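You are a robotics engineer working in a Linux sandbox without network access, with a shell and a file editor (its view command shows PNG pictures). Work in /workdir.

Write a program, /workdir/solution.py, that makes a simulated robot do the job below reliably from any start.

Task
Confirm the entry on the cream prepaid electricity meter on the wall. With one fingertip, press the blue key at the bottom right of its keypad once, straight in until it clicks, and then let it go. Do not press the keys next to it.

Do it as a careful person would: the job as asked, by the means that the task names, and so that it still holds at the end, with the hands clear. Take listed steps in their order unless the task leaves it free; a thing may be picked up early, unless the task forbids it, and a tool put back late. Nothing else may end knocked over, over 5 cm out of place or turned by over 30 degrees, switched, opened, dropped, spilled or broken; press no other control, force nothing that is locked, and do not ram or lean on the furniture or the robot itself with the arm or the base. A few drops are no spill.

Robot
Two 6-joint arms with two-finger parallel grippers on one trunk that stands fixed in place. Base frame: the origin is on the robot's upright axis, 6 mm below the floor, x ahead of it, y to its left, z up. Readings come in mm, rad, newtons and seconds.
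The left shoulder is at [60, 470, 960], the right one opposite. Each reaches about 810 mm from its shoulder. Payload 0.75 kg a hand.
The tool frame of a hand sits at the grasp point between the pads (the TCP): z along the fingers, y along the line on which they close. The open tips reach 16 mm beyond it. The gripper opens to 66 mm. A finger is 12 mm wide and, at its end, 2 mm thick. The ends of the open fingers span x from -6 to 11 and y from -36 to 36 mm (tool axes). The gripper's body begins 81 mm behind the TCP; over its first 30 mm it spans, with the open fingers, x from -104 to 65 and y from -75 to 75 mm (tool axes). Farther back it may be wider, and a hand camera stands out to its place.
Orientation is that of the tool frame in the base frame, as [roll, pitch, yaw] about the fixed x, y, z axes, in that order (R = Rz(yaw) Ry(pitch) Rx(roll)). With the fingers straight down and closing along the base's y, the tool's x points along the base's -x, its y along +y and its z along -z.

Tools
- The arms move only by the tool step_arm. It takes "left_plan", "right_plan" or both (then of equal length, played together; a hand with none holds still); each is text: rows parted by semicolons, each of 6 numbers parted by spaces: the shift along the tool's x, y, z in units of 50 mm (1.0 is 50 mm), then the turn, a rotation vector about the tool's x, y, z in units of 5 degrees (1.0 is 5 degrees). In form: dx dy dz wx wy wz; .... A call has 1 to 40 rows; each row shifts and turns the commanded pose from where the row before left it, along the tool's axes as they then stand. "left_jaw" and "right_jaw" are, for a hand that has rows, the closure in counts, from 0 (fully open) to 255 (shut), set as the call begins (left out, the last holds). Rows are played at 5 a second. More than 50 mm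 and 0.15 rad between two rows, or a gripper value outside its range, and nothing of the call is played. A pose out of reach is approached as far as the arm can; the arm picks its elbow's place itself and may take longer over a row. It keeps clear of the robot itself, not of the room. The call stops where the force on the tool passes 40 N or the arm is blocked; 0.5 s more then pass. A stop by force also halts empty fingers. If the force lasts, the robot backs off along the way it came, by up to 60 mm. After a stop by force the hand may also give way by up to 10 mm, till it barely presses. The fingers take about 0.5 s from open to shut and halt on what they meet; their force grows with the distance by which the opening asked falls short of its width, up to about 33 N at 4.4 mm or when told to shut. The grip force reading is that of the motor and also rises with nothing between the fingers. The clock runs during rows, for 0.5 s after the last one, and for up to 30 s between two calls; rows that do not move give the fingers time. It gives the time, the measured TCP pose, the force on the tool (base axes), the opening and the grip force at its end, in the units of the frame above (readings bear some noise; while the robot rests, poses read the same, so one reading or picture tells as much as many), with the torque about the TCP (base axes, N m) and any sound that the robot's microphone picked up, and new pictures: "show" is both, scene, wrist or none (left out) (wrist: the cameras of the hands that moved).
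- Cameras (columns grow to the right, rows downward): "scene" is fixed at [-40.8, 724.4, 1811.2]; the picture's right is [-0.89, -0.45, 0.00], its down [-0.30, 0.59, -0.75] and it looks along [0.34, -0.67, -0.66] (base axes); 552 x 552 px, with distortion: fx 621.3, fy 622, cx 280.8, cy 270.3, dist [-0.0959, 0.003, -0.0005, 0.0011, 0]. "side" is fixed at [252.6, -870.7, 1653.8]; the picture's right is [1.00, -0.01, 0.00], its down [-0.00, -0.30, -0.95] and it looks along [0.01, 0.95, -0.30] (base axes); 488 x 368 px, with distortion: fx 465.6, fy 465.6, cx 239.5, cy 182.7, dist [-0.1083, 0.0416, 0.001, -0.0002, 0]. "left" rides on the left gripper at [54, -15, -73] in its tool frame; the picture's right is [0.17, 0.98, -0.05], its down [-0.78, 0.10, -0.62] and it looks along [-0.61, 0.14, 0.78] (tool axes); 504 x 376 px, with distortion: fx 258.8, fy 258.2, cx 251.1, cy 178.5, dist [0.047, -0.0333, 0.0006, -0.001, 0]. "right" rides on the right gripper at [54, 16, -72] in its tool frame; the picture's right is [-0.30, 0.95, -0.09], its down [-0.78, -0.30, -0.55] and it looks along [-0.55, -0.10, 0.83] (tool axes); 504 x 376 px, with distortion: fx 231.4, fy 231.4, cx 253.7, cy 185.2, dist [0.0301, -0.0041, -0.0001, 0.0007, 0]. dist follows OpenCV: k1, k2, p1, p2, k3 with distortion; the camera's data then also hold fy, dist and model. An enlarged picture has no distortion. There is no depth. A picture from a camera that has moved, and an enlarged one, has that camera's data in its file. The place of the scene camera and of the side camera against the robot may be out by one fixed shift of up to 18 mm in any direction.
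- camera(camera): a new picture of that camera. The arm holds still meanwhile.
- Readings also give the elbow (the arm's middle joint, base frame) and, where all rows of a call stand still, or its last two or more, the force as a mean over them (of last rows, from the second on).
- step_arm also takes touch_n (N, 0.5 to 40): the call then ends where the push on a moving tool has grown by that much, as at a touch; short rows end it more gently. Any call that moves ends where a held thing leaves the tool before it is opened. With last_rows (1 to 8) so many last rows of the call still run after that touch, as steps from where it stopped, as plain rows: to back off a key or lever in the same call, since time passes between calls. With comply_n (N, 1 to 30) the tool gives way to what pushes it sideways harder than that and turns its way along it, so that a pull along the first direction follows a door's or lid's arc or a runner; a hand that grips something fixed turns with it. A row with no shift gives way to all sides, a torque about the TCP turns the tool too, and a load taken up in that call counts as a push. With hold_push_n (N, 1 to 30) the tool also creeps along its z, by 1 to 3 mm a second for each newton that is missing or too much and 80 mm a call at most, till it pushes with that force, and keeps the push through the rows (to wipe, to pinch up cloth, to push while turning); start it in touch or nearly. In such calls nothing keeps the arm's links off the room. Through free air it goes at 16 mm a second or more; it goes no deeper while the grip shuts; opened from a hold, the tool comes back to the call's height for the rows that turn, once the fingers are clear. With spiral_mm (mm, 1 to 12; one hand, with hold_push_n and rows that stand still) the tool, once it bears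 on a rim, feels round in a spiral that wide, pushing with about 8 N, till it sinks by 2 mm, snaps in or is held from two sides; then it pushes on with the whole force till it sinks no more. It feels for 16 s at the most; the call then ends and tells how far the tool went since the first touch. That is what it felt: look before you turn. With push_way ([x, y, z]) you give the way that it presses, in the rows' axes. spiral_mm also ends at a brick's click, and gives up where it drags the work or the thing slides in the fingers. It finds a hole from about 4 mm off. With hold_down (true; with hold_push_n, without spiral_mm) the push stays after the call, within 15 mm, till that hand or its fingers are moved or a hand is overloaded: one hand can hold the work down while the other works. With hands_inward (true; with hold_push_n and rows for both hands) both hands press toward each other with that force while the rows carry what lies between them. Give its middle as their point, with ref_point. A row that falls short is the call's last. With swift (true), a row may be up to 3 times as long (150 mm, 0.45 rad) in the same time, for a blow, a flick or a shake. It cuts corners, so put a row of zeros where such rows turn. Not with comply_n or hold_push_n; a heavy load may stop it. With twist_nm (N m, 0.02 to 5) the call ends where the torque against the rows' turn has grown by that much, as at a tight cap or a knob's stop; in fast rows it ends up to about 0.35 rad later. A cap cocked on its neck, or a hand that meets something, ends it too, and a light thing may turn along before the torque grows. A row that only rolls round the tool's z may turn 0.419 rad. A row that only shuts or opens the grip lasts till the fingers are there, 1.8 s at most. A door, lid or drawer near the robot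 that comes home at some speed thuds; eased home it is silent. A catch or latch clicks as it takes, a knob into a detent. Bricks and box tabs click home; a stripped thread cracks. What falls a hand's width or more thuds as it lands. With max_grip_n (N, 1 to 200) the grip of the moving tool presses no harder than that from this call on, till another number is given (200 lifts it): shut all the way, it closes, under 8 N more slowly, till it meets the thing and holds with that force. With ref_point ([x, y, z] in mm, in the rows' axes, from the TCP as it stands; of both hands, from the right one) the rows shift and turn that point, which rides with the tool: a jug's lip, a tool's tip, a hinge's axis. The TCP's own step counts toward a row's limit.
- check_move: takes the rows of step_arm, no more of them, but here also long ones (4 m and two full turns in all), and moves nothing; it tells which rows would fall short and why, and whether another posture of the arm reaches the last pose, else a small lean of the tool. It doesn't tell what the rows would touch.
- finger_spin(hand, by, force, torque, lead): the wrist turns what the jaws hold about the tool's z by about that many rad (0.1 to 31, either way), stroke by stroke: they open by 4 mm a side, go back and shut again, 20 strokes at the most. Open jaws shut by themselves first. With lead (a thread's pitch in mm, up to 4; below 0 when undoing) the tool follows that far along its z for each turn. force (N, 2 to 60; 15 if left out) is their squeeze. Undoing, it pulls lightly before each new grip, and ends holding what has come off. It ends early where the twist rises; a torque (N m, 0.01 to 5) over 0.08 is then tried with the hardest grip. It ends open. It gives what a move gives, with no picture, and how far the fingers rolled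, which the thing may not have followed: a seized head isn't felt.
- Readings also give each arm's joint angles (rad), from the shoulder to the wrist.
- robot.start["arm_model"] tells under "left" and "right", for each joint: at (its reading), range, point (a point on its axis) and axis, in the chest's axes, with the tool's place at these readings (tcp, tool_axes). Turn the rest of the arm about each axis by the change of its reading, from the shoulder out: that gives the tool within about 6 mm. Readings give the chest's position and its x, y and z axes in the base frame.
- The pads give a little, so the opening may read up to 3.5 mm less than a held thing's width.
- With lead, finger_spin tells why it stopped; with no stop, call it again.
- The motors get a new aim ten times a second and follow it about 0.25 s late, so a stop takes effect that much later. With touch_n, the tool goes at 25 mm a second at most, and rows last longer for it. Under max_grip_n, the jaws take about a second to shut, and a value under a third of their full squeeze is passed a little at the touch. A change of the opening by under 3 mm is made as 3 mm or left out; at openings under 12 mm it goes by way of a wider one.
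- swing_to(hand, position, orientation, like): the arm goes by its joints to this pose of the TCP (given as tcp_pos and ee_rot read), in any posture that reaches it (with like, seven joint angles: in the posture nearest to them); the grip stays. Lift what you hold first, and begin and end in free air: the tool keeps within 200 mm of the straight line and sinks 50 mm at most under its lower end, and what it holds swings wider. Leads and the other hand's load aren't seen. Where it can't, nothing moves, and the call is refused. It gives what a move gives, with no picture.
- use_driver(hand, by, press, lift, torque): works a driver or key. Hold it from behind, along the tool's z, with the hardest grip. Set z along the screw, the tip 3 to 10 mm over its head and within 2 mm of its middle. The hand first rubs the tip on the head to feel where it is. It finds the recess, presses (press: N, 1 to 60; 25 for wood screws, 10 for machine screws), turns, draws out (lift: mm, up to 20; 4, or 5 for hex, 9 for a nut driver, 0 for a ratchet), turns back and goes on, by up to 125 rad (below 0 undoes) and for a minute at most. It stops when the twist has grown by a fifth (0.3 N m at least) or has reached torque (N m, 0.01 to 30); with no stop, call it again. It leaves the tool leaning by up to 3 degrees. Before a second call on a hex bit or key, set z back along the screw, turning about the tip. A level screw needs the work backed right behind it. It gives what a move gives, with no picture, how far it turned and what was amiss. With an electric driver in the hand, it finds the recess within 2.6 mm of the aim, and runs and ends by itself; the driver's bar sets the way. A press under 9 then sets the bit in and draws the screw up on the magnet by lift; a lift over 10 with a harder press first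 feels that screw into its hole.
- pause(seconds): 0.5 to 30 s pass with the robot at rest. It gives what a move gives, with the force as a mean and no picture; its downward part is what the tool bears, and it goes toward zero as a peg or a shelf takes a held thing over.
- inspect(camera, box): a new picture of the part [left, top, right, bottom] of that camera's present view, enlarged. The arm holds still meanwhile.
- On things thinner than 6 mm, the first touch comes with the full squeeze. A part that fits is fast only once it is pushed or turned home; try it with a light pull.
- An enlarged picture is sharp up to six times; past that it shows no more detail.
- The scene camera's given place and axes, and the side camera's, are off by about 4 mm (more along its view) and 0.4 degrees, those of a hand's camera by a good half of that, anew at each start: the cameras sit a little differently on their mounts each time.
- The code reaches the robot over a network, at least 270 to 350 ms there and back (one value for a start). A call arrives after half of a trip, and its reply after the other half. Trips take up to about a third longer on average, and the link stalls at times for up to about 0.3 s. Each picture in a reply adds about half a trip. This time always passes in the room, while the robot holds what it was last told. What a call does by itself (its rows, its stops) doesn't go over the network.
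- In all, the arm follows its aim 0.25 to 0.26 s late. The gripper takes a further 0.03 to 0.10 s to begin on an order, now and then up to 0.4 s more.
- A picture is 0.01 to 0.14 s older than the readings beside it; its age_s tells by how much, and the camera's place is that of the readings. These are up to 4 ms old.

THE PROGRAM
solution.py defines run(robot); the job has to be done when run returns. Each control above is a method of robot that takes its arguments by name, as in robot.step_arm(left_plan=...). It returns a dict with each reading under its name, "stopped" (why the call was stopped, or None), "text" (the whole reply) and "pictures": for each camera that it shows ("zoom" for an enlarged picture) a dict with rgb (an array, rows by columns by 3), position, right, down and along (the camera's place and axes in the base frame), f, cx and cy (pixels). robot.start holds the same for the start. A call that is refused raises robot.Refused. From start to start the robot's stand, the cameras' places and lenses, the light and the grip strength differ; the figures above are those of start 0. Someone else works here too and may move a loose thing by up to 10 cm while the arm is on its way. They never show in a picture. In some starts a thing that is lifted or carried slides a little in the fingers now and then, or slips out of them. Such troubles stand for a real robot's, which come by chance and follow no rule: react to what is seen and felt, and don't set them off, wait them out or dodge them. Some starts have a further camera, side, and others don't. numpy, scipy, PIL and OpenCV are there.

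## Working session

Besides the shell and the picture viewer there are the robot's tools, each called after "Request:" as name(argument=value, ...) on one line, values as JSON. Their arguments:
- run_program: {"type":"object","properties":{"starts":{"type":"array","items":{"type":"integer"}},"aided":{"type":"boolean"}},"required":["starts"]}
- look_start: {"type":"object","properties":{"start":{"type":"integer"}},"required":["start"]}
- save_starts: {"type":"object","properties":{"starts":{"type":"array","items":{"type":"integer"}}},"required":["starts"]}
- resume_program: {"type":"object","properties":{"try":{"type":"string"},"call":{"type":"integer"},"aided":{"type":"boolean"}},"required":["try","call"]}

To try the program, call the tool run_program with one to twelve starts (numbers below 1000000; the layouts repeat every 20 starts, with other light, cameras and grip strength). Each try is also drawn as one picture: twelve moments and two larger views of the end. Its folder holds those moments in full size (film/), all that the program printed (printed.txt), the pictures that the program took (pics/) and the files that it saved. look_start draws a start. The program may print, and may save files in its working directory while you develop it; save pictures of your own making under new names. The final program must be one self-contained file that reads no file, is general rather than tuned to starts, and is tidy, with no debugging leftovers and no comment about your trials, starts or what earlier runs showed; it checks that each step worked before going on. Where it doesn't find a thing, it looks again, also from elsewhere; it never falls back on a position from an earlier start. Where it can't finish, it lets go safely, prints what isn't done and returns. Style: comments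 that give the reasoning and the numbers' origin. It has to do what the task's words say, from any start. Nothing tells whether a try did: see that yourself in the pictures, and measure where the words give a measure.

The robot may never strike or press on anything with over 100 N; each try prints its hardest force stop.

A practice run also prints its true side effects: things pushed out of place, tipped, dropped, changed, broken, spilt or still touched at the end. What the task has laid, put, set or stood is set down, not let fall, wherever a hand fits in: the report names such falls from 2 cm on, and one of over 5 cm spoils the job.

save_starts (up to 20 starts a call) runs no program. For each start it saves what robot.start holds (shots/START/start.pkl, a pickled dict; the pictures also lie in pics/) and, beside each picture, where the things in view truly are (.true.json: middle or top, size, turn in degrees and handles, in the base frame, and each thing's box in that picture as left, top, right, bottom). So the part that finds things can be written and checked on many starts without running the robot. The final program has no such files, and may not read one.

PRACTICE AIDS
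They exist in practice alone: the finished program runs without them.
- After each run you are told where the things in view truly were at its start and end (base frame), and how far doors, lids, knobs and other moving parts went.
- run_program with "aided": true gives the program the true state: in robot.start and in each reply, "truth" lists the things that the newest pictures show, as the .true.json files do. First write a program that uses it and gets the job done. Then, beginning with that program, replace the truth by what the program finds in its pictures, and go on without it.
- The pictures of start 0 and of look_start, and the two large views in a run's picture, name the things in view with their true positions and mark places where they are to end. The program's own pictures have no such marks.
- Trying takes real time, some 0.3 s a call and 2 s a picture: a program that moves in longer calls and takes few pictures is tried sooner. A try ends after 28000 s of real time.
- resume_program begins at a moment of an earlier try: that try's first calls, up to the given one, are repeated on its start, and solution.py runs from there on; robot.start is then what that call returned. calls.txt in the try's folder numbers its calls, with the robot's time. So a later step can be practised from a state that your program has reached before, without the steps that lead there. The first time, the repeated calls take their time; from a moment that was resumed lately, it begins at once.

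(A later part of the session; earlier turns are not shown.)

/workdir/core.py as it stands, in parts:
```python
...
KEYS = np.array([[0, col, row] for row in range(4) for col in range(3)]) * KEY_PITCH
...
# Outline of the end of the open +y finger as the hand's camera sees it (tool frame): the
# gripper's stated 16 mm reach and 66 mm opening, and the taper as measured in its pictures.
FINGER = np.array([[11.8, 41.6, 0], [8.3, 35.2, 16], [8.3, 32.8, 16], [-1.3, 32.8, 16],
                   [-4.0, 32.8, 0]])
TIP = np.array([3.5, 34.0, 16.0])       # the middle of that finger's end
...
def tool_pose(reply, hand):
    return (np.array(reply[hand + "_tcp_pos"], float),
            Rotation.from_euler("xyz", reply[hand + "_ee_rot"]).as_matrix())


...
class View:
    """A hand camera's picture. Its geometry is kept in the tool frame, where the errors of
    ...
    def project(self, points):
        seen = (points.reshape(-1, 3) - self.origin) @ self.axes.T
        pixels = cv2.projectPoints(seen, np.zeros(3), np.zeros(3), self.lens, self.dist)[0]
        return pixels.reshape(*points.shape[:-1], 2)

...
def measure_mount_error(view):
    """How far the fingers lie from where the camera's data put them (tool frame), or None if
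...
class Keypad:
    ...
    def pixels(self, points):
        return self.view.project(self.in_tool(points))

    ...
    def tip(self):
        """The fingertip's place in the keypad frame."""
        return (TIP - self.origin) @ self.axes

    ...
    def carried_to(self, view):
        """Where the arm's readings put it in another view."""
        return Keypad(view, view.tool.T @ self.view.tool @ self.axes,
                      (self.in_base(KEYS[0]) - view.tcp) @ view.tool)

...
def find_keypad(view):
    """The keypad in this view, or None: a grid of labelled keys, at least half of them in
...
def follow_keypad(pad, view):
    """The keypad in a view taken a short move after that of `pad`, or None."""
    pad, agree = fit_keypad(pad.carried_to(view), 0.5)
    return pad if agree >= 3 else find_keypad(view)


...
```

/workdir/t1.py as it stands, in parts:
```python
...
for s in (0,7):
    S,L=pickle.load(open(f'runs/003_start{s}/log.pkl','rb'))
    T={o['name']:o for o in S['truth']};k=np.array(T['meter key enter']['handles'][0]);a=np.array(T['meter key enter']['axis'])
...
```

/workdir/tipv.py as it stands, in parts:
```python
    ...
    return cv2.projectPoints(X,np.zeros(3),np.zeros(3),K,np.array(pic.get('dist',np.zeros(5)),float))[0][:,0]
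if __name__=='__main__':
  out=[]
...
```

Request:
run_program(starts=[117,118,119,101,102,108,109,120])

```text
start 117: the program ran to its end; ended at 36 s after 14 calls; force stops 0; side effects: none; picture: runs/007_start117/film.png
truly, at the start (base frame, mm): meter key enter middle [504.0, -25.0, 1232.0], slid to -0.0 (shut 0.0, open 3.0); meter key 0 middle [506.0, 3.0, 1232.0], slid to -0.0 (shut 0.0, open 3.0); meter key 9 middle [504.0, -25.0, 1260.0], slid to -0.0 (shut 0.0, open 3.0); sink light switch middle [529.0, -522.0, 1129.0], turned to 16.0 degrees (shut 0.0, open 16.0); geyser switch middle [510.0, -362.0, 1126.0], turned to 0.0 degrees (shut 0.0, open 16.0); room light switch middle [527.0, -552.0, 1129.0], turned to 16.0 degrees (shut 0.0, open 16.0); store light switch middle [525.0, -582.0, 1129.0], turned to 16.0 degrees (shut 0.0, open 16.0); geyser thermostat dial middle [505.0, -305.0, 1131.0], turned to 60.0 degrees (shut 0.0, open 180.0); breaker board cover middle [466.0, -357.0, 1354.0], turned to 0.0 degrees (shut 0.0, open 110.0); 25 unit token slip middle [379.0, -431.0, 729.0], its own corners [[339.0, -385.0, 728.0], [323.0, -454.0, 728.0], [420.0, -476.0, 728.0], [436.0, -408.0, 728.0]], 100% lying open
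truly, at the end (base frame, mm): meter key enter middle [504.0, -25.0, 1232.0], slid to -0.0 (shut 0.0, open 3.0); meter key 0 middle [506.0, 3.0, 1232.0], slid to -0.0 (shut 0.0, open 3.0); meter key 9 middle [504.0, -25.0, 1260.0], slid to -0.0 (shut 0.0, open 3.0); meter supply lever middle [494.0, -66.0, 1256.0], turned to 50.0 degrees (shut 0.0, open 50.0); meter key 8 middle [506.0, 3.0, 1260.0], slid to -0.0 (shut 0.0, open 3.0); meter key 6 middle [504.0, -25.0, 1288.0], slid to -0.0 (shut 0.0, open 3.0); meter key back middle [508.0, 31.0, 1232.0], slid to -0.0 (shut 0.0, open 3.0); meter key 5 middle [506.0, 3.0, 1288.0], slid to -0.0 (shut 0.0, open 3.0); meter key 7 middle [508.0, 31.0, 1260.0], slid to -0.0 (shut 0.0, open 3.0); meter key 3 middle [504.0, -25.0, 1316.0], slid to -0.0 (shut 0.0, open 3.0); meter key 4 middle [508.0, 31.0, 1288.0], slid to -0.0 (shut 0.0, open 3.0); meter key 2 middle [506.0, 3.0, 1316.0], slid to -0.0 (shut 0.0, open 3.0); meter key 1 middle [508.0, 31.0, 1316.0], slid to -0.0 (shut 0.0, open 3.0); geyser thermostat dial middle [505.0, -305.0, 1131.0], turned to 60.0 degrees (shut 0.0, open 180.0); breaker board cover middle [466.0, -357.0, 1354.0], turned to 0.0 degrees (shut 0.0, open 110.0); geyser switch middle [510.0, -362.0, 1126.0], turned to 0.0 degrees (shut 0.0, open 16.0)
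truly, parts that move: meter key enter slides from 0 (shut) to 3 (open) mm: -0 at the start, -0 to 3 on the way, -0 at the end; meter key 0 slides from 0 (shut) to 3 (open) mm: -0 at the start, -0 to -0 on the way, -0 at the end; meter key 9 slides from 0 (shut) to 3 (open) mm: -0 at the start, -0 to -0 on the way, -0 at the end; sink light switch turns from 0 (shut) to 16 (open) degrees: 16 at the start, 16 to 16 on the way, 16 at the end; geyser switch turns from 0 (shut) to 16 (open) degrees: 0 at the start, 0 to 0 on the way, 0 at the end; room light switch turns from 0 (shut) to 16 (open) degrees: 16 at the start, 16 to 16 on the way, 16 at the end; store light switch turns from 0 (shut) to 16 (open) degrees: 16 at the start, 16 to 16 on the way, 16 at the end; geyser thermostat dial turns from 0 (shut) to 180 (open) degrees: 60 at the start, 60 to 60 on the way, 60 at the end
right [-3. -4.]
tip [-5.3  0.2 -0.7] idle [-11.4 -67.5  -0.7] mount 4 [0.3 2.3 1.4] [0.2 0.7 0.2]
maxF 28 ['click']
Done: the blue key was pressed until it clicked, and let go.

start 118: the program ran to its end; ended at 35 s after 14 calls; force stops 0; side effects: none; picture: runs/007_start118/film.png
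truly, at the start (base frame, mm): meter key enter middle [475.0, 0.0, 1232.0], slid to -0.0 (shut 0.0, open 3.0); meter key 0 middle [476.0, 28.0, 1232.0], slid to -0.0 (shut 0.0, open 3.0); meter key 9 middle [475.0, 0.0, 1260.0], slid to -0.0 (shut 0.0, open 3.0); sink light switch middle [519.0, -496.0, 1129.0], turned to 16.0 degrees (shut 0.0, open 16.0); room light switch middle [518.0, -526.0, 1129.0], turned to 16.0 degrees (shut 0.0, open 16.0); store light switch middle [517.0, -556.0, 1129.0], turned to 16.0 degrees (shut 0.0, open 16.0); geyser switch middle [494.0, -337.0, 1126.0], turned to 0.0 degrees (shut 0.0, open 16.0); geyser thermostat dial middle [487.0, -280.0, 1131.0], turned to 60.0 degrees (shut 0.0, open 180.0); breaker board cover middle [451.0, -333.0, 1354.0], turned to 0.0 degrees (shut 0.0, open 110.0); rice dispenser knob middle [694.0, 373.0, 1126.0], turned to 0.0 degrees (shut 0.0, open 180.0); 25 unit token slip middle [366.0, -411.0, 729.0], its own corners [[324.0, -367.0, 728.0], [311.0, -435.0, 728.0], [409.0, -454.0, 728.0], [422.0, -386.0, 728.0]], 100% lying open
truly, at the end (base frame, mm): meter key enter middle [475.0, 0.0, 1232.0], slid to -0.0 (shut 0.0, open 3.0); meter key 0 middle [476.0, 28.0, 1232.0], slid to -0.0 (shut 0.0, open 3.0); meter key 9 middle [475.0, 0.0, 1260.0], slid to -0.0 (shut 0.0, open 3.0); meter supply lever middle [468.0, -42.0, 1256.0], turned to 50.0 degrees (shut 0.0, open 50.0); meter key 8 middle [476.0, 28.0, 1260.0], slid to -0.0 (shut 0.0, open 3.0); meter key 6 middle [475.0, 0.0, 1288.0], slid to -0.0 (shut 0.0, open 3.0); meter key back middle [477.0, 56.0, 1232.0], slid to -0.0 (shut 0.0, open 3.0); meter key 5 middle [476.0, 28.0, 1288.0], slid to -0.0 (shut 0.0, open 3.0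); meter key 7 middle [477.0, 56.0, 1260.0], slid to -0.0 (shut 0.0, open 3.0); meter key 3 middle [475.0, 0.0, 1316.0], slid to -0.0 (shut 0.0, open 3.0); meter key 4 middle [477.0, 56.0, 1288.0], slid to -0.0 (shut 0.0, open 3.0); meter key 2 middle [476.0, 28.0, 1316.0], slid to -0.0 (shut 0.0, open 3.0); meter key 1 middle [477.0, 56.0, 1316.0], slid to -0.0 (shut 0.0, open 3.0); geyser thermostat dial middle [487.0, -280.0, 1131.0], turned to 60.0 degrees (shut 0.0, open 180.0); breaker board cover middle [451.0, -333.0, 1354.0], turned to 0.0 degrees (shut 0.0, open 110.0); geyser switch middle [494.0, -337.0, 1126.0], turned to 0.0 degrees (shut 0.0, open 16.0)
truly, parts that move: meter key enter slides from 0 (shut) to 3 (open) mm: -0 at the start, -0 to 3 on the way, -0 at the end; meter key 0 slides from 0 (shut) to 3 (open) mm: -0 at the start, -0 to -0 on the way, -0 at the end; meter key 9 slides from 0 (shut) to 3 (open) mm: -0 at the start, -0 to -0 on the way, -0 at the end; sink light switch turns from 0 (shut) to 16 (open) degrees: 16 at the start, 16 to 16 on the way, 16 at the end; room light switch turns from 0 (shut) to 16 (open) degrees: 16 at the start, 16 to 16 on the way, 16 at the end; store light switch turns from 0 (shut) to 16 (open) degrees: 16 at the start, 16 to 16 on the way, 16 at the end; geyser switch turns from 0 (shut) to 16 (open) degrees: 0 at the start, 0 to 0 on the way, 0 at the end; geyser thermostat dial turns from 0 (shut) to 180 (open) degrees: 60 at the start, 60 to 60 on the way, 60 at the end
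right [-3. -4.]
tip [-5.3  0.  -0.8] idle [-10.4 -67.8  -0.2] mount 5 [ 0.7  3.7 -0.5] [0.5 0.6 1.1]
maxF 30 ['click']
Done: the blue key was pressed until it clicked, and let go.

start 119: the program ran to its end; ended at 35 s after 14 calls; force stops 0; side effects: none; picture: runs/007_start119/film.png
truly, at the start (base frame, mm): meter key enter middle [471.0, -27.0, 1230.0], slid to -0.0 (shut 0.0, open 3.0); meter key 0 middle [472.0, 1.0, 1230.0], slid to -0.0 (shut 0.0, open 3.0); meter key 9 middle [471.0, -27.0, 1258.0], slid to -0.0 (shut 0.0, open 3.0); geyser switch middle [482.0, -364.0, 1125.0], turned to 0.0 degrees (shut 0.0, open 16.0); sink light switch middle [505.0, -524.0, 1128.0], turned to 16.0 degrees (shut 0.0, open 16.0); room light switch middle [503.0, -554.0, 1128.0], turned to 16.0 degrees (shut 0.0, open 16.0); store light switch middle [501.0, -584.0, 1128.0], turned to 16.0 degrees (shut 0.0, open 16.0); geyser thermostat dial middle [477.0, -307.0, 1129.0], turned to 60.0 degrees (shut 0.0, open 180.0); breaker board cover middle [439.0, -360.0, 1352.0], turned to 0.0 degrees (shut 0.0, open 110.0); rice dispenser knob middle [697.0, 342.0, 1124.0], turned to 0.0 degrees (shut 0.0, open 180.0); 25 unit token slip middle [353.0, -435.0, 727.0], its own corners [[312.0, -391.0, 726.0], [297.0, -459.0, 726.0], [395.0, -480.0, 726.0], [410.0, -412.0, 726.0]], 100% lying open; meter supply lever middle [462.0, -69.0, 1255.0], turned to 50.0 degrees (shut 0.0, open 50.0)
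truly, at the end (base frame, mm): meter key enter middle [471.0, -27.0, 1230.0], slid to -0.0 (shut 0.0, open 3.0); meter key 0 middle [472.0, 1.0, 1230.0], slid to -0.0 (shut 0.0, open 3.0); meter key 9 middle [471.0, -27.0, 1258.0], slid to -0.0 (shut 0.0, open 3.0); meter supply lever middle [462.0, -69.0, 1255.0], turned to 50.0 degrees (shut 0.0, open 50.0); meter key 8 middle [472.0, 1.0, 1258.0], slid to -0.0 (shut 0.0, open 3.0); meter key 6 middle [471.0, -27.0, 1286.0], slid to -0.0 (shut 0.0, open 3.0); meter key back middle [474.0, 29.0, 1230.0], slid to -0.0 (shut 0.0, open 3.0); meter key 5 middle [472.0, 1.0, 1286.0], slid to -0.0 (shut 0.0, open 3.0); meter key 7 middle [474.0, 29.0, 1258.0], slid to -0.0 (shut 0.0, open 3.0); meter key 3 middle [471.0, -27.0, 1314.0], slid to -0.0 (shut 0.0, open 3.0); meter key 4 middle [474.0, 29.0, 1286.0], slid to -0.0 (shut 0.0, open 3.0); meter key 2 middle [472.0, 1.0, 1314.0], slid to -0.0 (shut 0.0, open 3.0); meter key 1 middle [474.0, 29.0, 1314.0], slid to -0.0 (shut 0.0, open 3.0); geyser thermostat dial middle [477.0, -307.0, 1129.0], turned to 60.0 degrees (shut 0.0, open 180.0); breaker board cover middle [439.0, -360.0, 1352.0], turned to 0.0 degrees (shut 0.0, open 110.0); geyser switch middle [482.0, -364.0, 1125.0], turned to 0.0 degrees (shut 0.0, open 16.0)
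truly, parts that move: meter key enter slides from 0 (shut) to 3 (open) mm: -0 at the start, -0 to 3 on the way, -0 at the end; meter key 0 slides from 0 (shut) to 3 (open) mm: -0 at the start, -0 to -0 on the way, -0 at the end; meter key 9 slides from 0 (shut) to 3 (open) mm: -0 at the start, -0 to -0 on the way, -0 at the end; geyser switch turns from 0 (shut) to 16 (open) degrees: 0 at the start, 0 to 0 on the way, 0 at the end; sink light switch turns from 0 (shut) to 16 (open) degrees: 16 at the start, 16 to 16 on the way, 16 at the end; room light switch turns from 0 (shut) to 16 (open) degrees: 16 at the start, 16 to 16 on the way, 16 at the end; store light switch turns from 0 (shut) to 16 (open) degrees: 16 at the start, 16 to 16 on the way, 16 at the end; geyser thermostat dial turns from 0 (shut) to 180 (open) degrees: 60 at the start, 60 to 60 on the way, 60 at the end
right [ 0. -4.]
tip [-6.  -0.  -0.6] idle [-10.4 -67.9   0.9] mount 6 [-2.6  2.  -1.1] [0.5 0.5 1.3]
maxF 30 ['click']
Done: the blue key was pressed until it clicked, and let go.

start 101: the program ran to its end; ended at 36 s after 14 calls; force stops 0; side effects: none; picture: runs/007_start101/film.png
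truly, at the start (base frame, mm): meter key enter middle [454.0, -2.0, 1225.0], slid to -0.0 (shut 0.0, open 3.0); meter key 0 middle [456.0, 26.0, 1225.0], slid to -0.0 (shut 0.0, open 3.0); meter key 9 middle [454.0, -2.0, 1253.0], slid to -0.0 (shut 0.0, open 3.0); sink light switch middle [471.0, -499.0, 1122.0], turned to 16.0 degrees (shut 0.0, open 16.0); room light switch middle [468.0, -529.0, 1122.0], turned to 16.0 degrees (shut 0.0, open 16.0); store light switch middle [465.0, -559.0, 1122.0], turned to 16.0 degrees (shut 0.0, open 16.0); geyser switch middle [454.0, -339.0, 1120.0], turned to 0.0 degrees (shut 0.0, open 16.0); geyser thermostat dial middle [450.0, -282.0, 1124.0], turned to 60.0 degrees (shut 0.0, open 180.0); 25 unit token slip middle [322.0, -406.0, 722.0], its own corners [[282.0, -359.0, 721.0], [265.0, -427.0, 721.0], [362.0, -452.0, 721.0], [379.0, -384.0, 721.0]], 100% lying open; 50 unit token slip middle [330.0, -316.0, 722.0], its own corners [[279.0, -284.0, 721.0], [282.0, -353.0, 721.0], [382.0, -348.0, 721.0], [379.0, -279.0, 721.0]], 100% lying open; breaker board cover middle [411.0, -333.0, 1347.0], turned to 0.0 degrees (shut 0.0, open 110.0); rice dispenser knob middle [693.0, 359.0, 1119.0], turned to 0.0 degrees (shut 0.0, open 180.0)
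truly, at the end (base frame, mm): meter key enter middle [454.0, -2.0, 1225.0], slid to -0.0 (shut 0.0, open 3.0); meter key 0 middle [456.0, 26.0, 1225.0], slid to -0.0 (shut 0.0, open 3.0); meter key 9 middle [454.0, -2.0, 1253.0], slid to -0.0 (shut 0.0, open 3.0); meter supply lever middle [444.0, -43.0, 1249.0], turned to 50.0 degrees (shut 0.0, open 50.0); meter key 8 middle [456.0, 26.0, 1253.0], slid to -0.0 (shut 0.0, open 3.0); meter key 6 middle [454.0, -2.0, 1281.0], slid to -0.0 (shut 0.0, open 3.0); meter key back middle [459.0, 54.0, 1225.0], slid to -0.0 (shut 0.0, open 3.0); meter key 5 middle [456.0, 26.0, 1281.0], slid to -0.0 (shut 0.0, open 3.0); meter key 7 middle [459.0, 54.0, 1253.0], slid to -0.0 (shut 0.0, open 3.0); meter key 3 middle [454.0, -2.0, 1309.0], slid to -0.0 (shut 0.0, open 3.0); meter key 4 middle [459.0, 54.0, 1281.0], slid to -0.0 (shut 0.0, open 3.0); meter key 2 middle [456.0, 26.0, 1309.0], slid to -0.0 (shut 0.0, open 3.0); meter key 1 middle [459.0, 54.0, 1309.0], slid to -0.0 (shut 0.0, open 3.0); geyser thermostat dial middle [450.0, -282.0, 1124.0], turned to 60.0 degrees (shut 0.0, open 180.0); breaker board cover middle [411.0, -333.0, 1347.0], turned to 0.0 degrees (shut 0.0, open 110.0); geyser switch middle [454.0, -339.0, 1120.0], turned to 0.0 degrees (shut 0.0, open 16.0)
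truly, parts that move: meter key enter slides from 0 (shut) to 3 (open) mm: -0 at the start, -0 to 3 on the way, -0 at the end; meter key 0 slides from 0 (shut) to 3 (open) mm: -0 at the start, -0 to -0 on the way, -0 at the end; meter key 9 slides from 0 (shut) to 3 (open) mm: -0 at the start, -0 to -0 on the way, -0 at the end; sink light switch turns from 0 (shut) to 16 (open) degrees: 16 at the start, 16 to 16 on the way, 16 at the end; room light switch turns from 0 (shut) to 16 (open) degrees: 16 at the start, 16 to 16 on the way, 16 at the end; store light switch turns from 0 (shut) to 16 (open) degrees: 16 at the start, 16 to 16 on the way, 16 at the end; geyser switch turns from 0 (shut) to 16 (open) degrees: 0 at the start, 0 to 0 on the way, 0 at the end; geyser thermostat dial turns from 0 (shut) to 180 (open) degrees: 60 at the start, 60 to 60 on the way, 60 at the end
right [ 0. -4.]
tip [-6.3  1.4 -0.1] idle [-11.1 -66.4  -0.5] mount 6 [-1.  -2.8 -0.1] [1.4 1.6 3. ]
maxF 29 ['click']
Done: the blue key was pressed until it clicked, and let go.

start 102: the program ran to its end; ended at 26 s after 11 calls; force stops 0; side effects: none; picture: runs/007_start102/film.png
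truly, at the start (base frame, mm): meter key enter middle [494.0, 23.0, 1233.0], slid to -0.0 (shut 0.0, open 3.0); meter key 0 middle [493.0, 51.0, 1233.0], slid to -0.0 (shut 0.0, open 3.0); meter key 9 middle [494.0, 23.0, 1261.0], slid to -0.0 (shut 0.0, open 3.0); sink light switch middle [564.0, -470.0, 1131.0], turned to 16.0 degrees (shut 0.0, open 16.0); room light switch middle [565.0, -500.0, 1131.0], turned to 16.0 degrees (shut 0.0, open 16.0); store light switch middle [566.0, -530.0, 1131.0], turned to 16.0 degrees (shut 0.0, open 16.0); geyser switch middle [530.0, -313.0, 1128.0], turned to 0.0 degrees (shut 0.0, open 16.0); geyser thermostat dial middle [521.0, -256.0, 1132.0], turned to 60.0 degrees (shut 0.0, open 180.0); breaker board cover middle [487.0, -311.0, 1355.0], turned to 0.0 degrees (shut 0.0, open 110.0); rice dispenser knob middle [692.0, 407.0, 1127.0], turned to 0.0 degrees (shut 0.0, open 180.0); meter key back middle [493.0, 79.0, 1233.0], slid to -0.0 (shut 0.0, open 3.0); 25 unit token slip middle [407.0, -393.0, 730.0], its own corners [[362.0, -351.0, 729.0], [353.0, -421.0, 729.0], [452.0, -434.0, 729.0], [461.0, -365.0, 729.0]], 100% lying open; meter key 7 middle [493.0, 79.0, 1261.0], slid to -0.0 (shut 0.0, open 3.0)
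truly, at the end (base frame, mm): meter key enter middle [494.0, 23.0, 1233.0], slid to -0.0 (shut 0.0, open 3.0); meter key 0 middle [493.0, 51.0, 1233.0], slid to -0.0 (shut 0.0, open 3.0); meter key 9 middle [494.0, 23.0, 1261.0], slid to -0.0 (shut 0.0, open 3.0); meter supply lever middle [488.0, -19.0, 1258.0], turned to 50.0 degrees (shut 0.0, open 50.0); meter key 6 middle [494.0, 23.0, 1289.0], slid to -0.0 (shut 0.0, open 3.0); meter key 8 middle [493.0, 51.0, 1261.0], slid to -0.0 (shut 0.0, open 3.0); meter key 5 middle [493.0, 51.0, 1289.0], slid to -0.0 (shut 0.0, open 3.0); meter key back middle [493.0, 79.0, 1233.0], slid to -0.0 (shut 0.0, open 3.0); meter key 3 middle [494.0, 23.0, 1317.0], slid to -0.0 (shut 0.0, open 3.0); meter key 7 middle [493.0, 79.0, 1261.0], slid to -0.0 (shut 0.0, open 3.0); meter key 2 middle [493.0, 51.0, 1317.0], slid to -0.0 (shut 0.0, open 3.0); meter key 4 middle [493.0, 79.0, 1289.0], slid to -0.0 (shut 0.0, open 3.0); sink light switch middle [564.0, -470.0, 1131.0], turned to 16.0 degrees (shut 0.0, open 16.0); meter key 1 middle [493.0, 79.0, 1317.0], slid to -0.0 (shut 0.0, open 3.0); room light switch middle [565.0, -500.0, 1131.0], turned to 16.0 degrees (shut 0.0, open 16.0); store light switch middle [566.0, -530.0, 1131.0], turned to 16.0 degrees (shut 0.0, open 16.0)
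truly, parts that move: meter key enter slides from 0 (shut) to 3 (open) mm: -0 at the start, -0 to 3 on the way, -0 at the end; meter key 0 slides from 0 (shut) to 3 (open) mm: -0 at the start, -0 to -0 on the way, -0 at the end; meter key 9 slides from 0 (shut) to 3 (open) mm: -0 at the start, -0 to -0 on the way, -0 at the end; sink light switch turns from 0 (shut) to 16 (open) degrees: 16 at the start, 16 to 16 on the way, 16 at the end; room light switch turns from 0 (shut) to 16 (open) degrees: 16 at the start, 16 to 16 on the way, 16 at the end; store light switch turns from 0 (shut) to 16 (open) degrees: 16 at the start, 16 to 16 on the way, 16 at the end; geyser switch turns from 0 (shut) to 16 (open) degrees: 0 at the start, 0 to 0 on the way, 0 at the end; geyser thermostat dial turns from 0 (shut) to 180 (open) degrees: 60 at the start, 60 to 60 on the way, 60 at the end
left [-5. -9.]
tip [-6.5 -1.8 -1.3] idle [-18.3 -68.8  -1.2] mount 6 [ 0.7 -2.7 -2.3] [0.7 0.6 0.7]
maxF 29 ['click']
Done: the blue key was pressed until it clicked, and let go.

start 108: the program ran to its end; ended at 35 s after 14 calls; force stops 0; side effects: none; picture: runs/007_start108/film.png
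truly, at the start (base frame, mm): meter key enter middle [532.0, -17.0, 1217.0], slid to -0.0 (shut 0.0, open 3.0); meter key 0 middle [531.0, 11.0, 1217.0], slid to -0.0 (shut 0.0, open 3.0); meter key 9 middle [532.0, -17.0, 1245.0], slid to -0.0 (shut 0.0, open 3.0); geyser switch middle [576.0, -351.0, 1112.0], turned to 0.0 degrees (shut 0.0, open 16.0); breaker board cover middle [533.0, -351.0, 1339.0], turned to 0.0 degrees (shut 0.0, open 110.0); sink light switch middle [614.0, -508.0, 1114.0], turned to 16.0 degrees (shut 0.0, open 16.0); geyser thermostat dial middle [565.0, -294.0, 1116.0], turned to 60.0 degrees (shut 0.0, open 180.0); room light switch middle [615.0, -538.0, 1114.0], turned to 16.0 degrees (shut 0.0, open 16.0); store light switch middle [616.0, -568.0, 1114.0], turned to 16.0 degrees (shut 0.0, open 16.0); rice dispenser knob middle [723.0, 372.0, 1111.0], turned to 0.0 degrees (shut 0.0, open 180.0)
truly, at the end (base frame, mm): meter key enter middle [532.0, -17.0, 1217.0], slid to -0.0 (shut 0.0, open 3.0); meter key 0 middle [531.0, 11.0, 1217.0], slid to -0.0 (shut 0.0, open 3.0); meter key 9 middle [532.0, -17.0, 1245.0], slid to -0.0 (shut 0.0, open 3.0); meter supply lever middle [528.0, -59.0, 1241.0], turned to 50.0 degrees (shut 0.0, open 50.0); meter key 8 middle [531.0, 11.0, 1245.0], slid to -0.0 (shut 0.0, open 3.0); meter key 6 middle [532.0, -17.0, 1273.0], slid to -0.0 (shut 0.0, open 3.0); meter key back middle [530.0, 39.0, 1217.0], slid to -0.0 (shut 0.0, open 3.0); meter key 5 middle [531.0, 11.0, 1273.0], slid to -0.0 (shut 0.0, open 3.0); meter key 7 middle [530.0, 39.0, 1245.0], slid to -0.0 (shut 0.0, open 3.0); meter key 3 middle [532.0, -17.0, 1301.0], slid to -0.0 (shut 0.0, open 3.0); meter key 4 middle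 [530.0, 39.0, 1273.0], slid to -0.0 (shut 0.0, open 3.0); meter key 2 middle [531.0, 11.0, 1301.0], slid to -0.0 (shut 0.0, open 3.0); meter key 1 middle [530.0, 39.0, 1301.0], slid to -0.0 (shut 0.0, open 3.0); geyser thermostat dial middle [565.0, -294.0, 1116.0], turned to 60.0 degrees (shut 0.0, open 180.0); breaker board cover middle [533.0, -351.0, 1339.0], turned to 0.0 degrees (shut 0.0, open 110.0)
truly, parts that move: meter key enter slides from 0 (shut) to 3 (open) mm: -0 at the start, -0 to 3 on the way, -0 at the end; meter key 0 slides from 0 (shut) to 3 (open) mm: -0 at the start, -0 to -0 on the way, -0 at the end; meter key 9 slides from 0 (shut) to 3 (open) mm: -0 at the start, -0 to -0 on the way, -0 at the end; geyser switch turns from 0 (shut) to 16 (open) degrees: 0 at the start, 0 to 0 on the way, 0 at the end; breaker board cover turns from 0 (shut) to 110 (open) degrees: 0 at the start, 0 to 0 on the way, 0 at the end; sink light switch turns from 0 (shut) to 16 (open) degrees: 16 at the start, 16 to 16 on the way, 16 at the end; geyser thermostat dial turns from 0 (shut) to 180 (open) degrees: 60 at the start, 60 to 60 on the way, 60 at the end; room light switch turns from 0 (shut) to 16 (open) degrees: 16 at the start, 16 to 16 on the way, 16 at the end
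right [ 0. -4.]
tip [-5.5  3.7 -1. ] idle [-10.6 -64.1  -3.2] mount 5 [-1.7  0.1  1.5] [0.5 0.4 0.4]
maxF 38 ['click']
Done: the blue key was pressed until it clicked, and let go.

start 109: the program ran to its end; ended at 27 s after 11 calls; force stops 0; side effects: none; picture: runs/007_start109/film.png
truly, at the start (base frame, mm): meter key enter middle [465.0, 45.0, 1223.0], slid to -0.0 (shut 0.0, open 3.0); meter key 0 middle [466.0, 73.0, 1223.0], slid to -0.0 (shut 0.0, open 3.0); meter key 9 middle [465.0, 45.0, 1251.0], slid to -0.0 (shut 0.0, open 3.0); room light switch middle [511.0, -480.0, 1121.0], turned to 16.0 degrees (shut 0.0, open 16.0); sink light switch middle [512.0, -450.0, 1121.0], turned to 16.0 degrees (shut 0.0, open 16.0); store light switch middle [510.0, -510.0, 1121.0], turned to 16.0 degrees (shut 0.0, open 16.0); geyser switch middle [485.0, -291.0, 1118.0], turned to 0.0 degrees (shut 0.0, open 16.0); breaker board cover middle [442.0, -288.0, 1345.0], turned to 0.0 degrees (shut 0.0, open 110.0); geyser thermostat dial middle [478.0, -234.0, 1122.0], turned to 60.0 degrees (shut 0.0, open 180.0); rice dispenser knob middle [682.0, 420.0, 1117.0], turned to 0.0 degrees (shut 0.0, open 180.0); meter key back middle [467.0, 101.0, 1223.0], slid to -0.0 (shut 0.0, open 3.0); meter key 7 middle [467.0, 101.0, 1251.0], slid to -0.0 (shut 0.0, open 3.0); meter key 4 middle [467.0, 101.0, 1279.0], slid to -0.0 (shut 0.0, open 3.0); meter key 1 middle [467.0, 101.0, 1307.0], slid to -0.0 (shut 0.0, open 3.0); meter key 8 middle [466.0, 73.0, 1251.0], slid to -0.0 (shut 0.0, open 3.0); meter key 5 middle [466.0, 73.0, 1279.0], slid to -0.0 (shut 0.0, open 3.0)
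truly, at the end (base frame, mm): meter key enter middle [465.0, 45.0, 1223.0], slid to -0.0 (shut 0.0, open 3.0); meter key 0 middle [466.0, 73.0, 1223.0], slid to -0.0 (shut 0.0, open 3.0); meter key 9 middle [465.0, 45.0, 1251.0], slid to -0.0 (shut 0.0, open 3.0); meter supply lever middle [458.0, 4.0, 1248.0], turned to 50.0 degrees (shut 0.0, open 50.0); room light switch middle [511.0, -480.0, 1121.0], turned to 16.0 degrees (shut 0.0, open 16.0); sink light switch middle [512.0, -450.0, 1121.0], turned to 16.0 degrees (shut 0.0, open 16.0); store light switch middle [510.0, -510.0, 1121.0], turned to 16.0 degrees (shut 0.0, open 16.0); meter key 6 middle [465.0, 45.0, 1279.0], slid to -0.0 (shut 0.0, open 3.0); meter key 8 middle [466.0, 73.0, 1251.0], slid to -0.0 (shut 0.0, open 3.0); meter key 5 middle [466.0, 73.0, 1279.0], slid to -0.0 (shut 0.0, open 3.0); meter key back middle [467.0, 101.0, 1223.0], slid to -0.0 (shut 0.0, open 3.0); meter key 3 middle [465.0, 45.0, 1307.0], slid to -0.0 (shut 0.0, open 3.0); meter key 7 middle [467.0, 101.0, 1251.0], slid to -0.0 (shut 0.0, open 3.0); meter key 2 middle [466.0, 73.0, 1307.0], slid to -0.0 (shut 0.0, open 3.0); meter key 4 middle [467.0, 101.0, 1279.0], slid to -0.0 (shut 0.0, open 3.0); meter key 1 middle [467.0, 101.0, 1307.0], slid to -0.0 (shut 0.0, open 3.0)
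truly, parts that move: meter key enter slides from 0 (shut) to 3 (open) mm: -0 at the start, -0 to 3 on the way, -0 at the end; meter key 0 slides from 0 (shut) to 3 (open) mm: -0 at the start, -0 to -0 on the way, -0 at the end; meter key 9 slides from 0 (shut) to 3 (open) mm: -0 at the start, -0 to -0 on the way, -0 at the end; room light switch turns from 0 (shut) to 16 (open) degrees: 16 at the start, 16 to 16 on the way, 16 at the end; sink light switch turns from 0 (shut) to 16 (open) degrees: 16 at the start, 16 to 16 on the way, 16 at the end; store light switch turns from 0 (shut) to 16 (open) degrees: 16 at the start, 16 to 16 on the way, 16 at the end; geyser switch turns from 0 (shut) to 16 (open) degrees: 0 at the start, 0 to 0 on the way, 0 at the end; breaker board cover turns from 0 (shut) to 110 (open) degrees: 0 at the start, 0 to 0 on the way, 0 at the end
left [ 0. -4.]
tip [-6.8  0.6 -0.5] idle [-11.5 -67.2  -1.9] mount 7 [-2.6  0.2  2.3] [0.4 0.4 1. ]
maxF 38 ['click']
Done: the blue key was pressed until it clicked, and let go.

start 120: the program ran to its end; ended at 26 s after 11 calls; force stops 0; side effects: none; picture: runs/007_start120/film.png
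truly, at the start (base frame, mm): meter key enter middle [454.0, 69.0, 1232.0], slid to -0.0 (shut 0.0, open 3.0); meter key 0 middle [452.0, 97.0, 1232.0], slid to -0.0 (shut 0.0, open 3.0); meter key 9 middle [454.0, 69.0, 1260.0], slid to -0.0 (shut 0.0, open 3.0); room light switch middle [555.0, -449.0, 1129.0], turned to 16.0 degrees (shut 0.0, open 16.0); store light switch middle [557.0, -479.0, 1129.0], turned to 16.0 degrees (shut 0.0, open 16.0); sink light switch middle [553.0, -419.0, 1129.0], turned to 16.0 degrees (shut 0.0, open 16.0); geyser switch middle [510.0, -264.0, 1126.0], turned to 0.0 degrees (shut 0.0, open 16.0); breaker board cover middle [466.0, -265.0, 1353.0], turned to 0.0 degrees (shut 0.0, open 110.0); geyser thermostat dial middle [497.0, -208.0, 1130.0], turned to 60.0 degrees (shut 0.0, open 180.0); rice dispenser knob middle [630.0, 464.0, 1126.0], turned to 0.0 degrees (shut 0.0, open 180.0); meter key back middle [450.0, 125.0, 1232.0], slid to -0.0 (shut 0.0, open 3.0); meter key 7 middle [450.0, 125.0, 1260.0], slid to -0.0 (shut 0.0, open 3.0); meter key 4 middle [450.0, 125.0, 1288.0], slid to -0.0 (shut 0.0, open 3.0); meter key 1 middle [450.0, 125.0, 1316.0], slid to -0.0 (shut 0.0, open 3.0); meter key 8 middle [452.0, 97.0, 1260.0], slid to -0.0 (shut 0.0, open 3.0); meter key 5 middle [452.0, 97.0, 1288.0], slid to -0.0 (shut 0.0, open 3.0)
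truly, at the end (base frame, mm): meter key enter middle [454.0, 69.0, 1232.0], slid to -0.0 (shut 0.0, open 3.0); meter key 0 middle [452.0, 97.0, 1232.0], slid to -0.0 (shut 0.0, open 3.0); meter key 9 middle [454.0, 69.0, 1260.0], slid to -0.0 (shut 0.0, open 3.0); meter supply lever middle [451.0, 27.0, 1256.0], turned to 50.0 degrees (shut 0.0, open 50.0); meter key 8 middle [452.0, 97.0, 1260.0], slid to -0.0 (shut 0.0, open 3.0); meter key 6 middle [454.0, 69.0, 1288.0], slid to -0.0 (shut 0.0, open 3.0); meter key back middle [450.0, 125.0, 1232.0], slid to -0.0 (shut 0.0, open 3.0); meter key 5 middle [452.0, 97.0, 1288.0], slid to -0.0 (shut 0.0, open 3.0); meter key 7 middle [450.0, 125.0, 1260.0], slid to -0.0 (shut 0.0, open 3.0); meter key 3 middle [454.0, 69.0, 1316.0], slid to -0.0 (shut 0.0, open 3.0); meter key 4 middle [450.0, 125.0, 1288.0], slid to -0.0 (shut 0.0, open 3.0); meter key 2 middle [452.0, 97.0, 1316.0], slid to -0.0 (shut 0.0, open 3.0); meter key 1 middle [450.0, 125.0, 1316.0], slid to -0.0 (shut 0.0, open 3.0); room light switch middle [555.0, -449.0, 1129.0], turned to 16.0 degrees (shut 0.0, open 16.0); store light switch middle [557.0, -479.0, 1129.0], turned to 16.0 degrees (shut 0.0, open 16.0); sink light switch middle [553.0, -419.0, 1129.0], turned to 16.0 degrees (shut 0.0, open 16.0)
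truly, parts that move: meter key enter slides from 0 (shut) to 3 (open) mm: -0 at the start, -0 to 3 on the way, -0 at the end; meter key 0 slides from 0 (shut) to 3 (open) mm: -0 at the start, -0 to -0 on the way, -0 at the end; meter key 9 slides from 0 (shut) to 3 (open) mm: -0 at the start, -0 to -0 on the way, -0 at the end; room light switch turns from 0 (shut) to 16 (open) degrees: 16 at the start, 16 to 16 on the way, 16 at the end; store light switch turns from 0 (shut) to 16 (open) degrees: 16 at the start, 16 to 16 on the way, 16 at the end; sink light switch turns from 0 (shut) to 16 (open) degrees: 16 at the start, 16 to 16 on the way, 16 at the end; geyser switch turns from 0 (shut) to 16 (open) degrees: 0 at the start, 0 to 0 on the way, 0 at the end; breaker board cover turns from 0 (shut) to 110 (open) degrees: 0 at the start, 0 to 0 on the way, 0 at the end
left [ 0. -4.]
tip [-6.1 -0.4  0.6] idle [-10.7 -68.3  -0.8] mount 7 [-1.7  0.4 -0.7] [0.3 0.2 0.7]
maxF 26 ['click']
Done: the blue key was pressed until it clicked, and let go.
```

```bash
cd /workdir && for d in runs/007_start108 runs/007_start109 runs/007_start101; do echo == $d; tail -n 15 $d/detail.txt; done
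```

```text
== runs/007_start108
6 r t 16.3 cmd [ 399.   -12.3 1200.3] err [-1.9  0.8 -3.9] F [ -6.1 -15.8  -6.3] 18   
      fit 12 tip [-131.    45.7  -25.8] guess [-131.7   50.7  -33.4]
7 r t 18.4 cmd [ 420.7  -77.7 1213. ] err [-0.1  1.7 -0.1] F [0.9 0.7 5.5] 6   
8 r t 21.0 cmd [ 455.4  -63.9 1216. ] err [-1.6  0.5 -2.9] F [ -9.1 -15.3  -4.8] 18   
      fit 5 tip [-61.1 -11.9  -7.7] guess [-61.7 -11.5  -7.3]
9 r t 23.6 cmd [ 481.2  -54.3 1222.7] err [-1.5 -0.  -3.1] F [-10.  -17.2  -6.8] 21   
      fit 5 tip [-35.7  -4.   -1.1] guess [-34.9  -3.5  -1.8]
10 r t 25.8 cmd [ 498.7  -49.8 1223.8] err [-2.4  1.1 -2.8] F [-10.8 -18.4  -5.9] 22   
      fit 5 tip [-18.4   1.1   0.2] guess [-18.9   1.1  -0.1]
11 r t 27.8 cmd [ 511.2  -50.5 1223.6] err [-1.4  1.6 -3.6] F [-12.1 -18.9  -6.3] 23   
      fit 3 tip [-5.5  3.7 -1. ] guess [-5.   0.5 -1.2]
12 r t 30.0 cmd [ 522.7  -50.2 1223.6] err [-5.   4.7 -2.7] F [-24.2 -27.2  -9.7] 38 click  
13 r t 32.4 cmd [ 456.7  -52.2 1223.6] err [  5.9  10.3 -22.3] F [11.7 21.6  3.9] 25   
      fit 6 tip [-51.4   9.4 -20.8] guess [-52.9  12.9 -19.3]
14 r t 35.0 cmd [ 260.   -52.2 1223.6] err [ -0.2  12.6 -13.4] F [ 0.6 20.   2.2] 20   
== runs/007_start109
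3 l t 7.5 cmd [ 339.3  101.9 1193.2] err [-4.5  0.2 -5.5] F [-3.6 13.6 -7.3] 16   
      fit 9 tip [-113.1   71.5  -39.2] guess [-117.6   66.1  -42. ]
4 l t 9.4 cmd [ 359.3   49.1 1209.6] err [-0.   0.1 -5.6] F [-3.  16.5 -6.4] 18   
5 l t 12.1 cmd [ 394.3   35.8 1212.6] err [-1.7 -1.8 -4.9] F [-6.7 17.2 -6.6] 20   
      fit 7 tip [-60.8   7.7 -13.6] guess [-61.5   9.8 -11.1]
6 l t 14.8 cmd [ 420.1   31.  1225.2] err [-1.8 -1.5 -6.1] F [-8.1 19.1 -7.9] 22   
      fit 6 tip [-35.    4.   -2.5] guess [-35.5   3.9  -1.2]
7 l t 17.1 cmd [ 437.1   27.  1227.6] err [-1.6 -2.1 -4.9] F [-9.6 17.7 -7.4] 21   
      fit 6 tip [-17.9  -0.2   1.1] guess [-17.9  -0.4   2. ]
8 l t 19.1 cmd [ 448.9   27.1 1226.5] err [-2.2 -1.7 -5.1] F [-10.4  19.3  -8.5] 24   
      fit 3 tip [-6.8  0.6 -0.5] guess [-6.7  0.4  0.1]
9 l t 21.6 cmd [ 461.8   27.  1226.5] err [-6.4 -2.5 -5.5] F [-21.7  28.7 -12.2] 38 click  
10 l t 24.1 cmd [ 395.8   27.2 1226.5] err [  3.2 -10.8 -20.5] F [  9.3 -21.4   5.7] 24   
      fit 5 tip [-54.6  -9.5 -15.2] guess [-53.9  -9.1 -16.5]
11 l t 26.4 cmd [ 260.    27.2 1226.5] err [ -0.7 -12.5 -18.2] F [  0.9 -21.9   4.3] 22   
== runs/007_start101
6 r t 16.7 cmd [ 314.1   20.3 1204.5] err [-1.1  1.8 -4.5] F [ -2.5 -19.6  -8.1] 21   
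      fit 12 tip [-121.4   38.5  -33.8] guess [-122.5   39.   -39.4]
7 r t 19.1 cmd [ 324.1  -36.4 1231.1] err [-2.   6.1 -6.3] F [1.3 8.3 5.5] 10   
8 r t 21.8 cmd [ 359.7  -25.1 1234.1] err [-2.5  2.1 -3.9] F [ -5.4 -21.4  -6.4] 23   
      fit 6 tip [-63.6  -5.9  -1.3] guess [-62.9  -9.7  -6.9]
9 r t 24.4 cmd [ 388.4  -23.5 1234.5] err [-2.1  2.5 -3. ] F [ -7.5 -22.4  -7.4] 25   
      fit 5 tip [-34.8  -1.9  -0.8] guess [-34.6  -2.5  -0.9]
10 r t 26.7 cmd [ 405.3  -22.5 1235.3] err [-1.8  1.7 -3.4] F [ -7.8 -22.9  -7.4] 25   
      fit 3 tip [-17.1  -0.3  -0.1] guess [-17.7  -0.8  -1. ]
11 r t 28.7 cmd [ 416.4  -22.8 1235.4] err [-2.   2.7 -2.8] F [ -8.8 -22.2  -7.8] 25   
      fit 3 tip [-6.3  1.4 -0.1] guess [-6.3  0.9  0.4]
12 r t 30.9 cmd [ 428.7  -23.4 1235.4] err [-5.3  4.  -2.4] F [-13.1 -23.9  -9.6] 29 click  
13 r t 33.4 cmd [ 362.8  -20.1 1235.4] err [  4.   10.7 -19.6] F [ 6.6 24.3  4.7] 26   
      fit 6 tip [-54.8   8.2 -17.7] guess [-55.1  10.7 -15.9]
14 r t 35.4 cmd [ 260.   -20.1 1235.4] err [  0.9  12.1 -18. ] F [ 1.3 23.5  4.8] 24   
```

View /workdir/runs/007_start108/film.png

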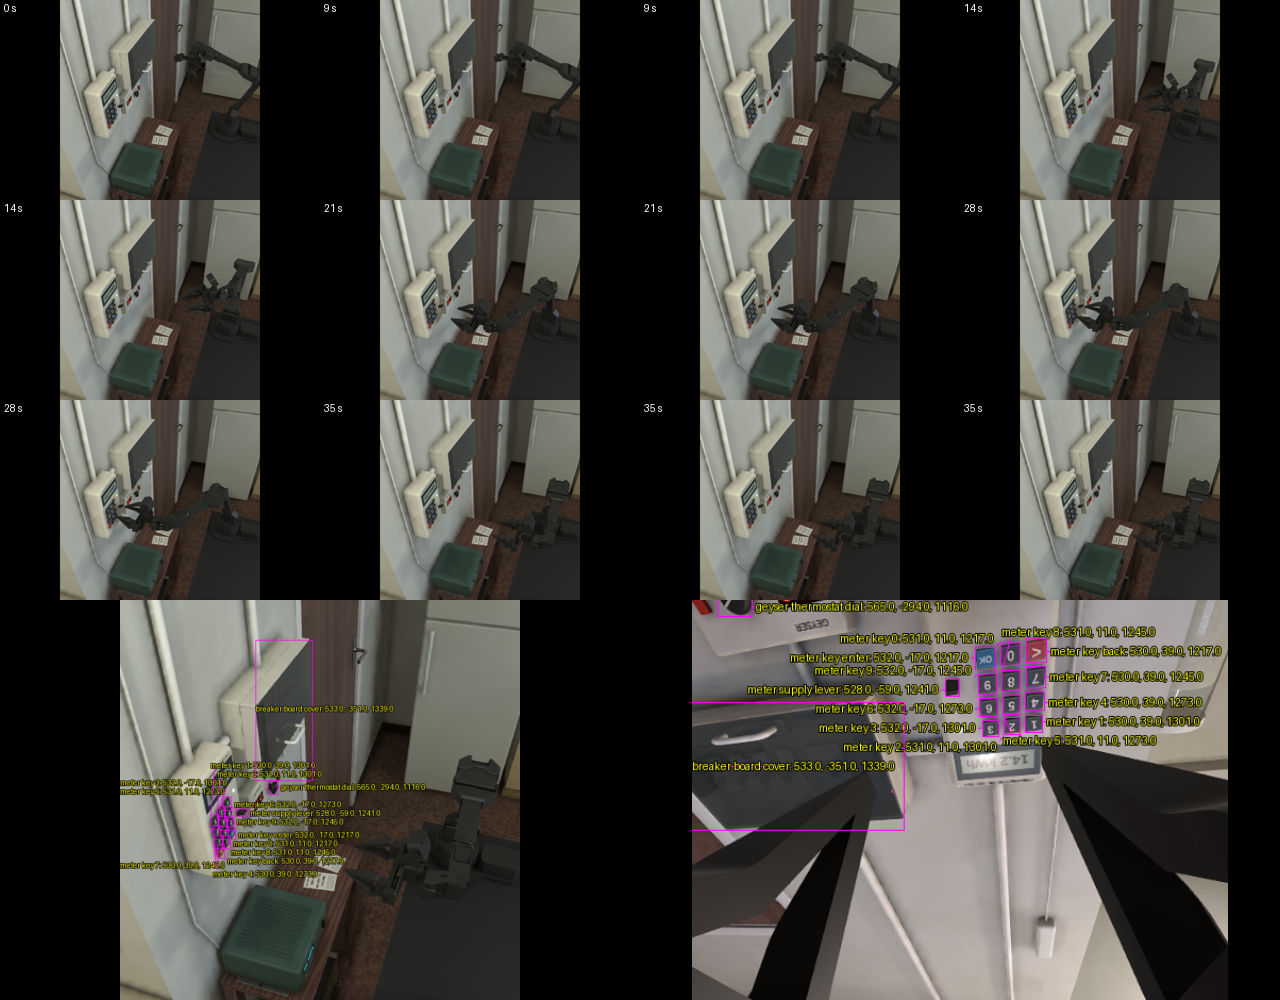

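```bash
cd /workdir && cat > chk.py <<'EOF'
import pickle,sys,numpy as np,cv2
from core import *
np.set_printoptions(precision=1,suppress=True,linewidth=200)
def replay(folder,mod=None):
    start,log=pickle.load(open(folder+'/log.pkl','rb'))
    hand=log[-1][0]
    errs=[];pad=None;out=[]
    e=measure_mount_error(View(start['pictures'][hand],tool_pose(start,hand)))
    if e is not None: errs.append(e)
    for h,pos,ax,r in log:
        if h!=hand or h not in r.get('pictures',{}): continue
        pic=dict(r['pictures'][h])
        if mod: pic['rgb']=mod(pic['rgb'])
        e=measure_mount_error(View(pic,tool_pose(r,h)))
        if e is not None: errs.append(e)
        v=View(pic,tool_pose(r,h),np.median(errs,axis=0) if errs else 0.0)
        p=follow_keypad(pad,v) if pad else find_keypad(v)
        out.append((v,p))
        pad=p or (pad.carried_to(v) if pad else None)
    return out
if __name__=='__main__':
    out=replay(sys.argv[1]);ims=[]
    for v,p in out[-4:-1]:
        print(p.tip(),Rotation.from_matrix(v.tool@p.axes).as_euler('xyz',degrees=True))
        s=3
        im=cv2.resize(np.clip(v.rgb,0,255).astype(np.uint8),None,fx=s,fy=s,interpolation=cv2.INTER_CUBIC)
        for k in KEYS:
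            q=p.pixels(k+np.array([[0,-9,-9],[0,9,-9],[0,9,9],[0,-9,9.]]))
            cv2.polylines(im,[((q+.5)*s).astype(np.int32)],True,(0,255,0),1)
        cv2.polylines(im,[((v.project(FINGER)+.5)*s).astype(np.int32)],False,(255,255,0),1)
        c=((v.project(TIP)+.5)*s).astype(int)
        im=cv2.copyMakeBorder(im,400,400,400,400,0)
        ims.append(im[c[1]+400-300:c[1]+400+400,c[0]+400-250:c[0]+400+300])
    cv2.imwrite(sys.argv[2],np.hstack(ims)[...,::-1])
EOF
python chk.py runs/007_start108 chk108.png
```

```text
[-35.7  -4.   -1.1] [ 0.2 -1.4  1.6]
[-18.4   1.1   0.2] [ 0.  -1.2  1.7]
[-5.5  3.7 -1. ] [-2.9 -1.3  1.7]
```

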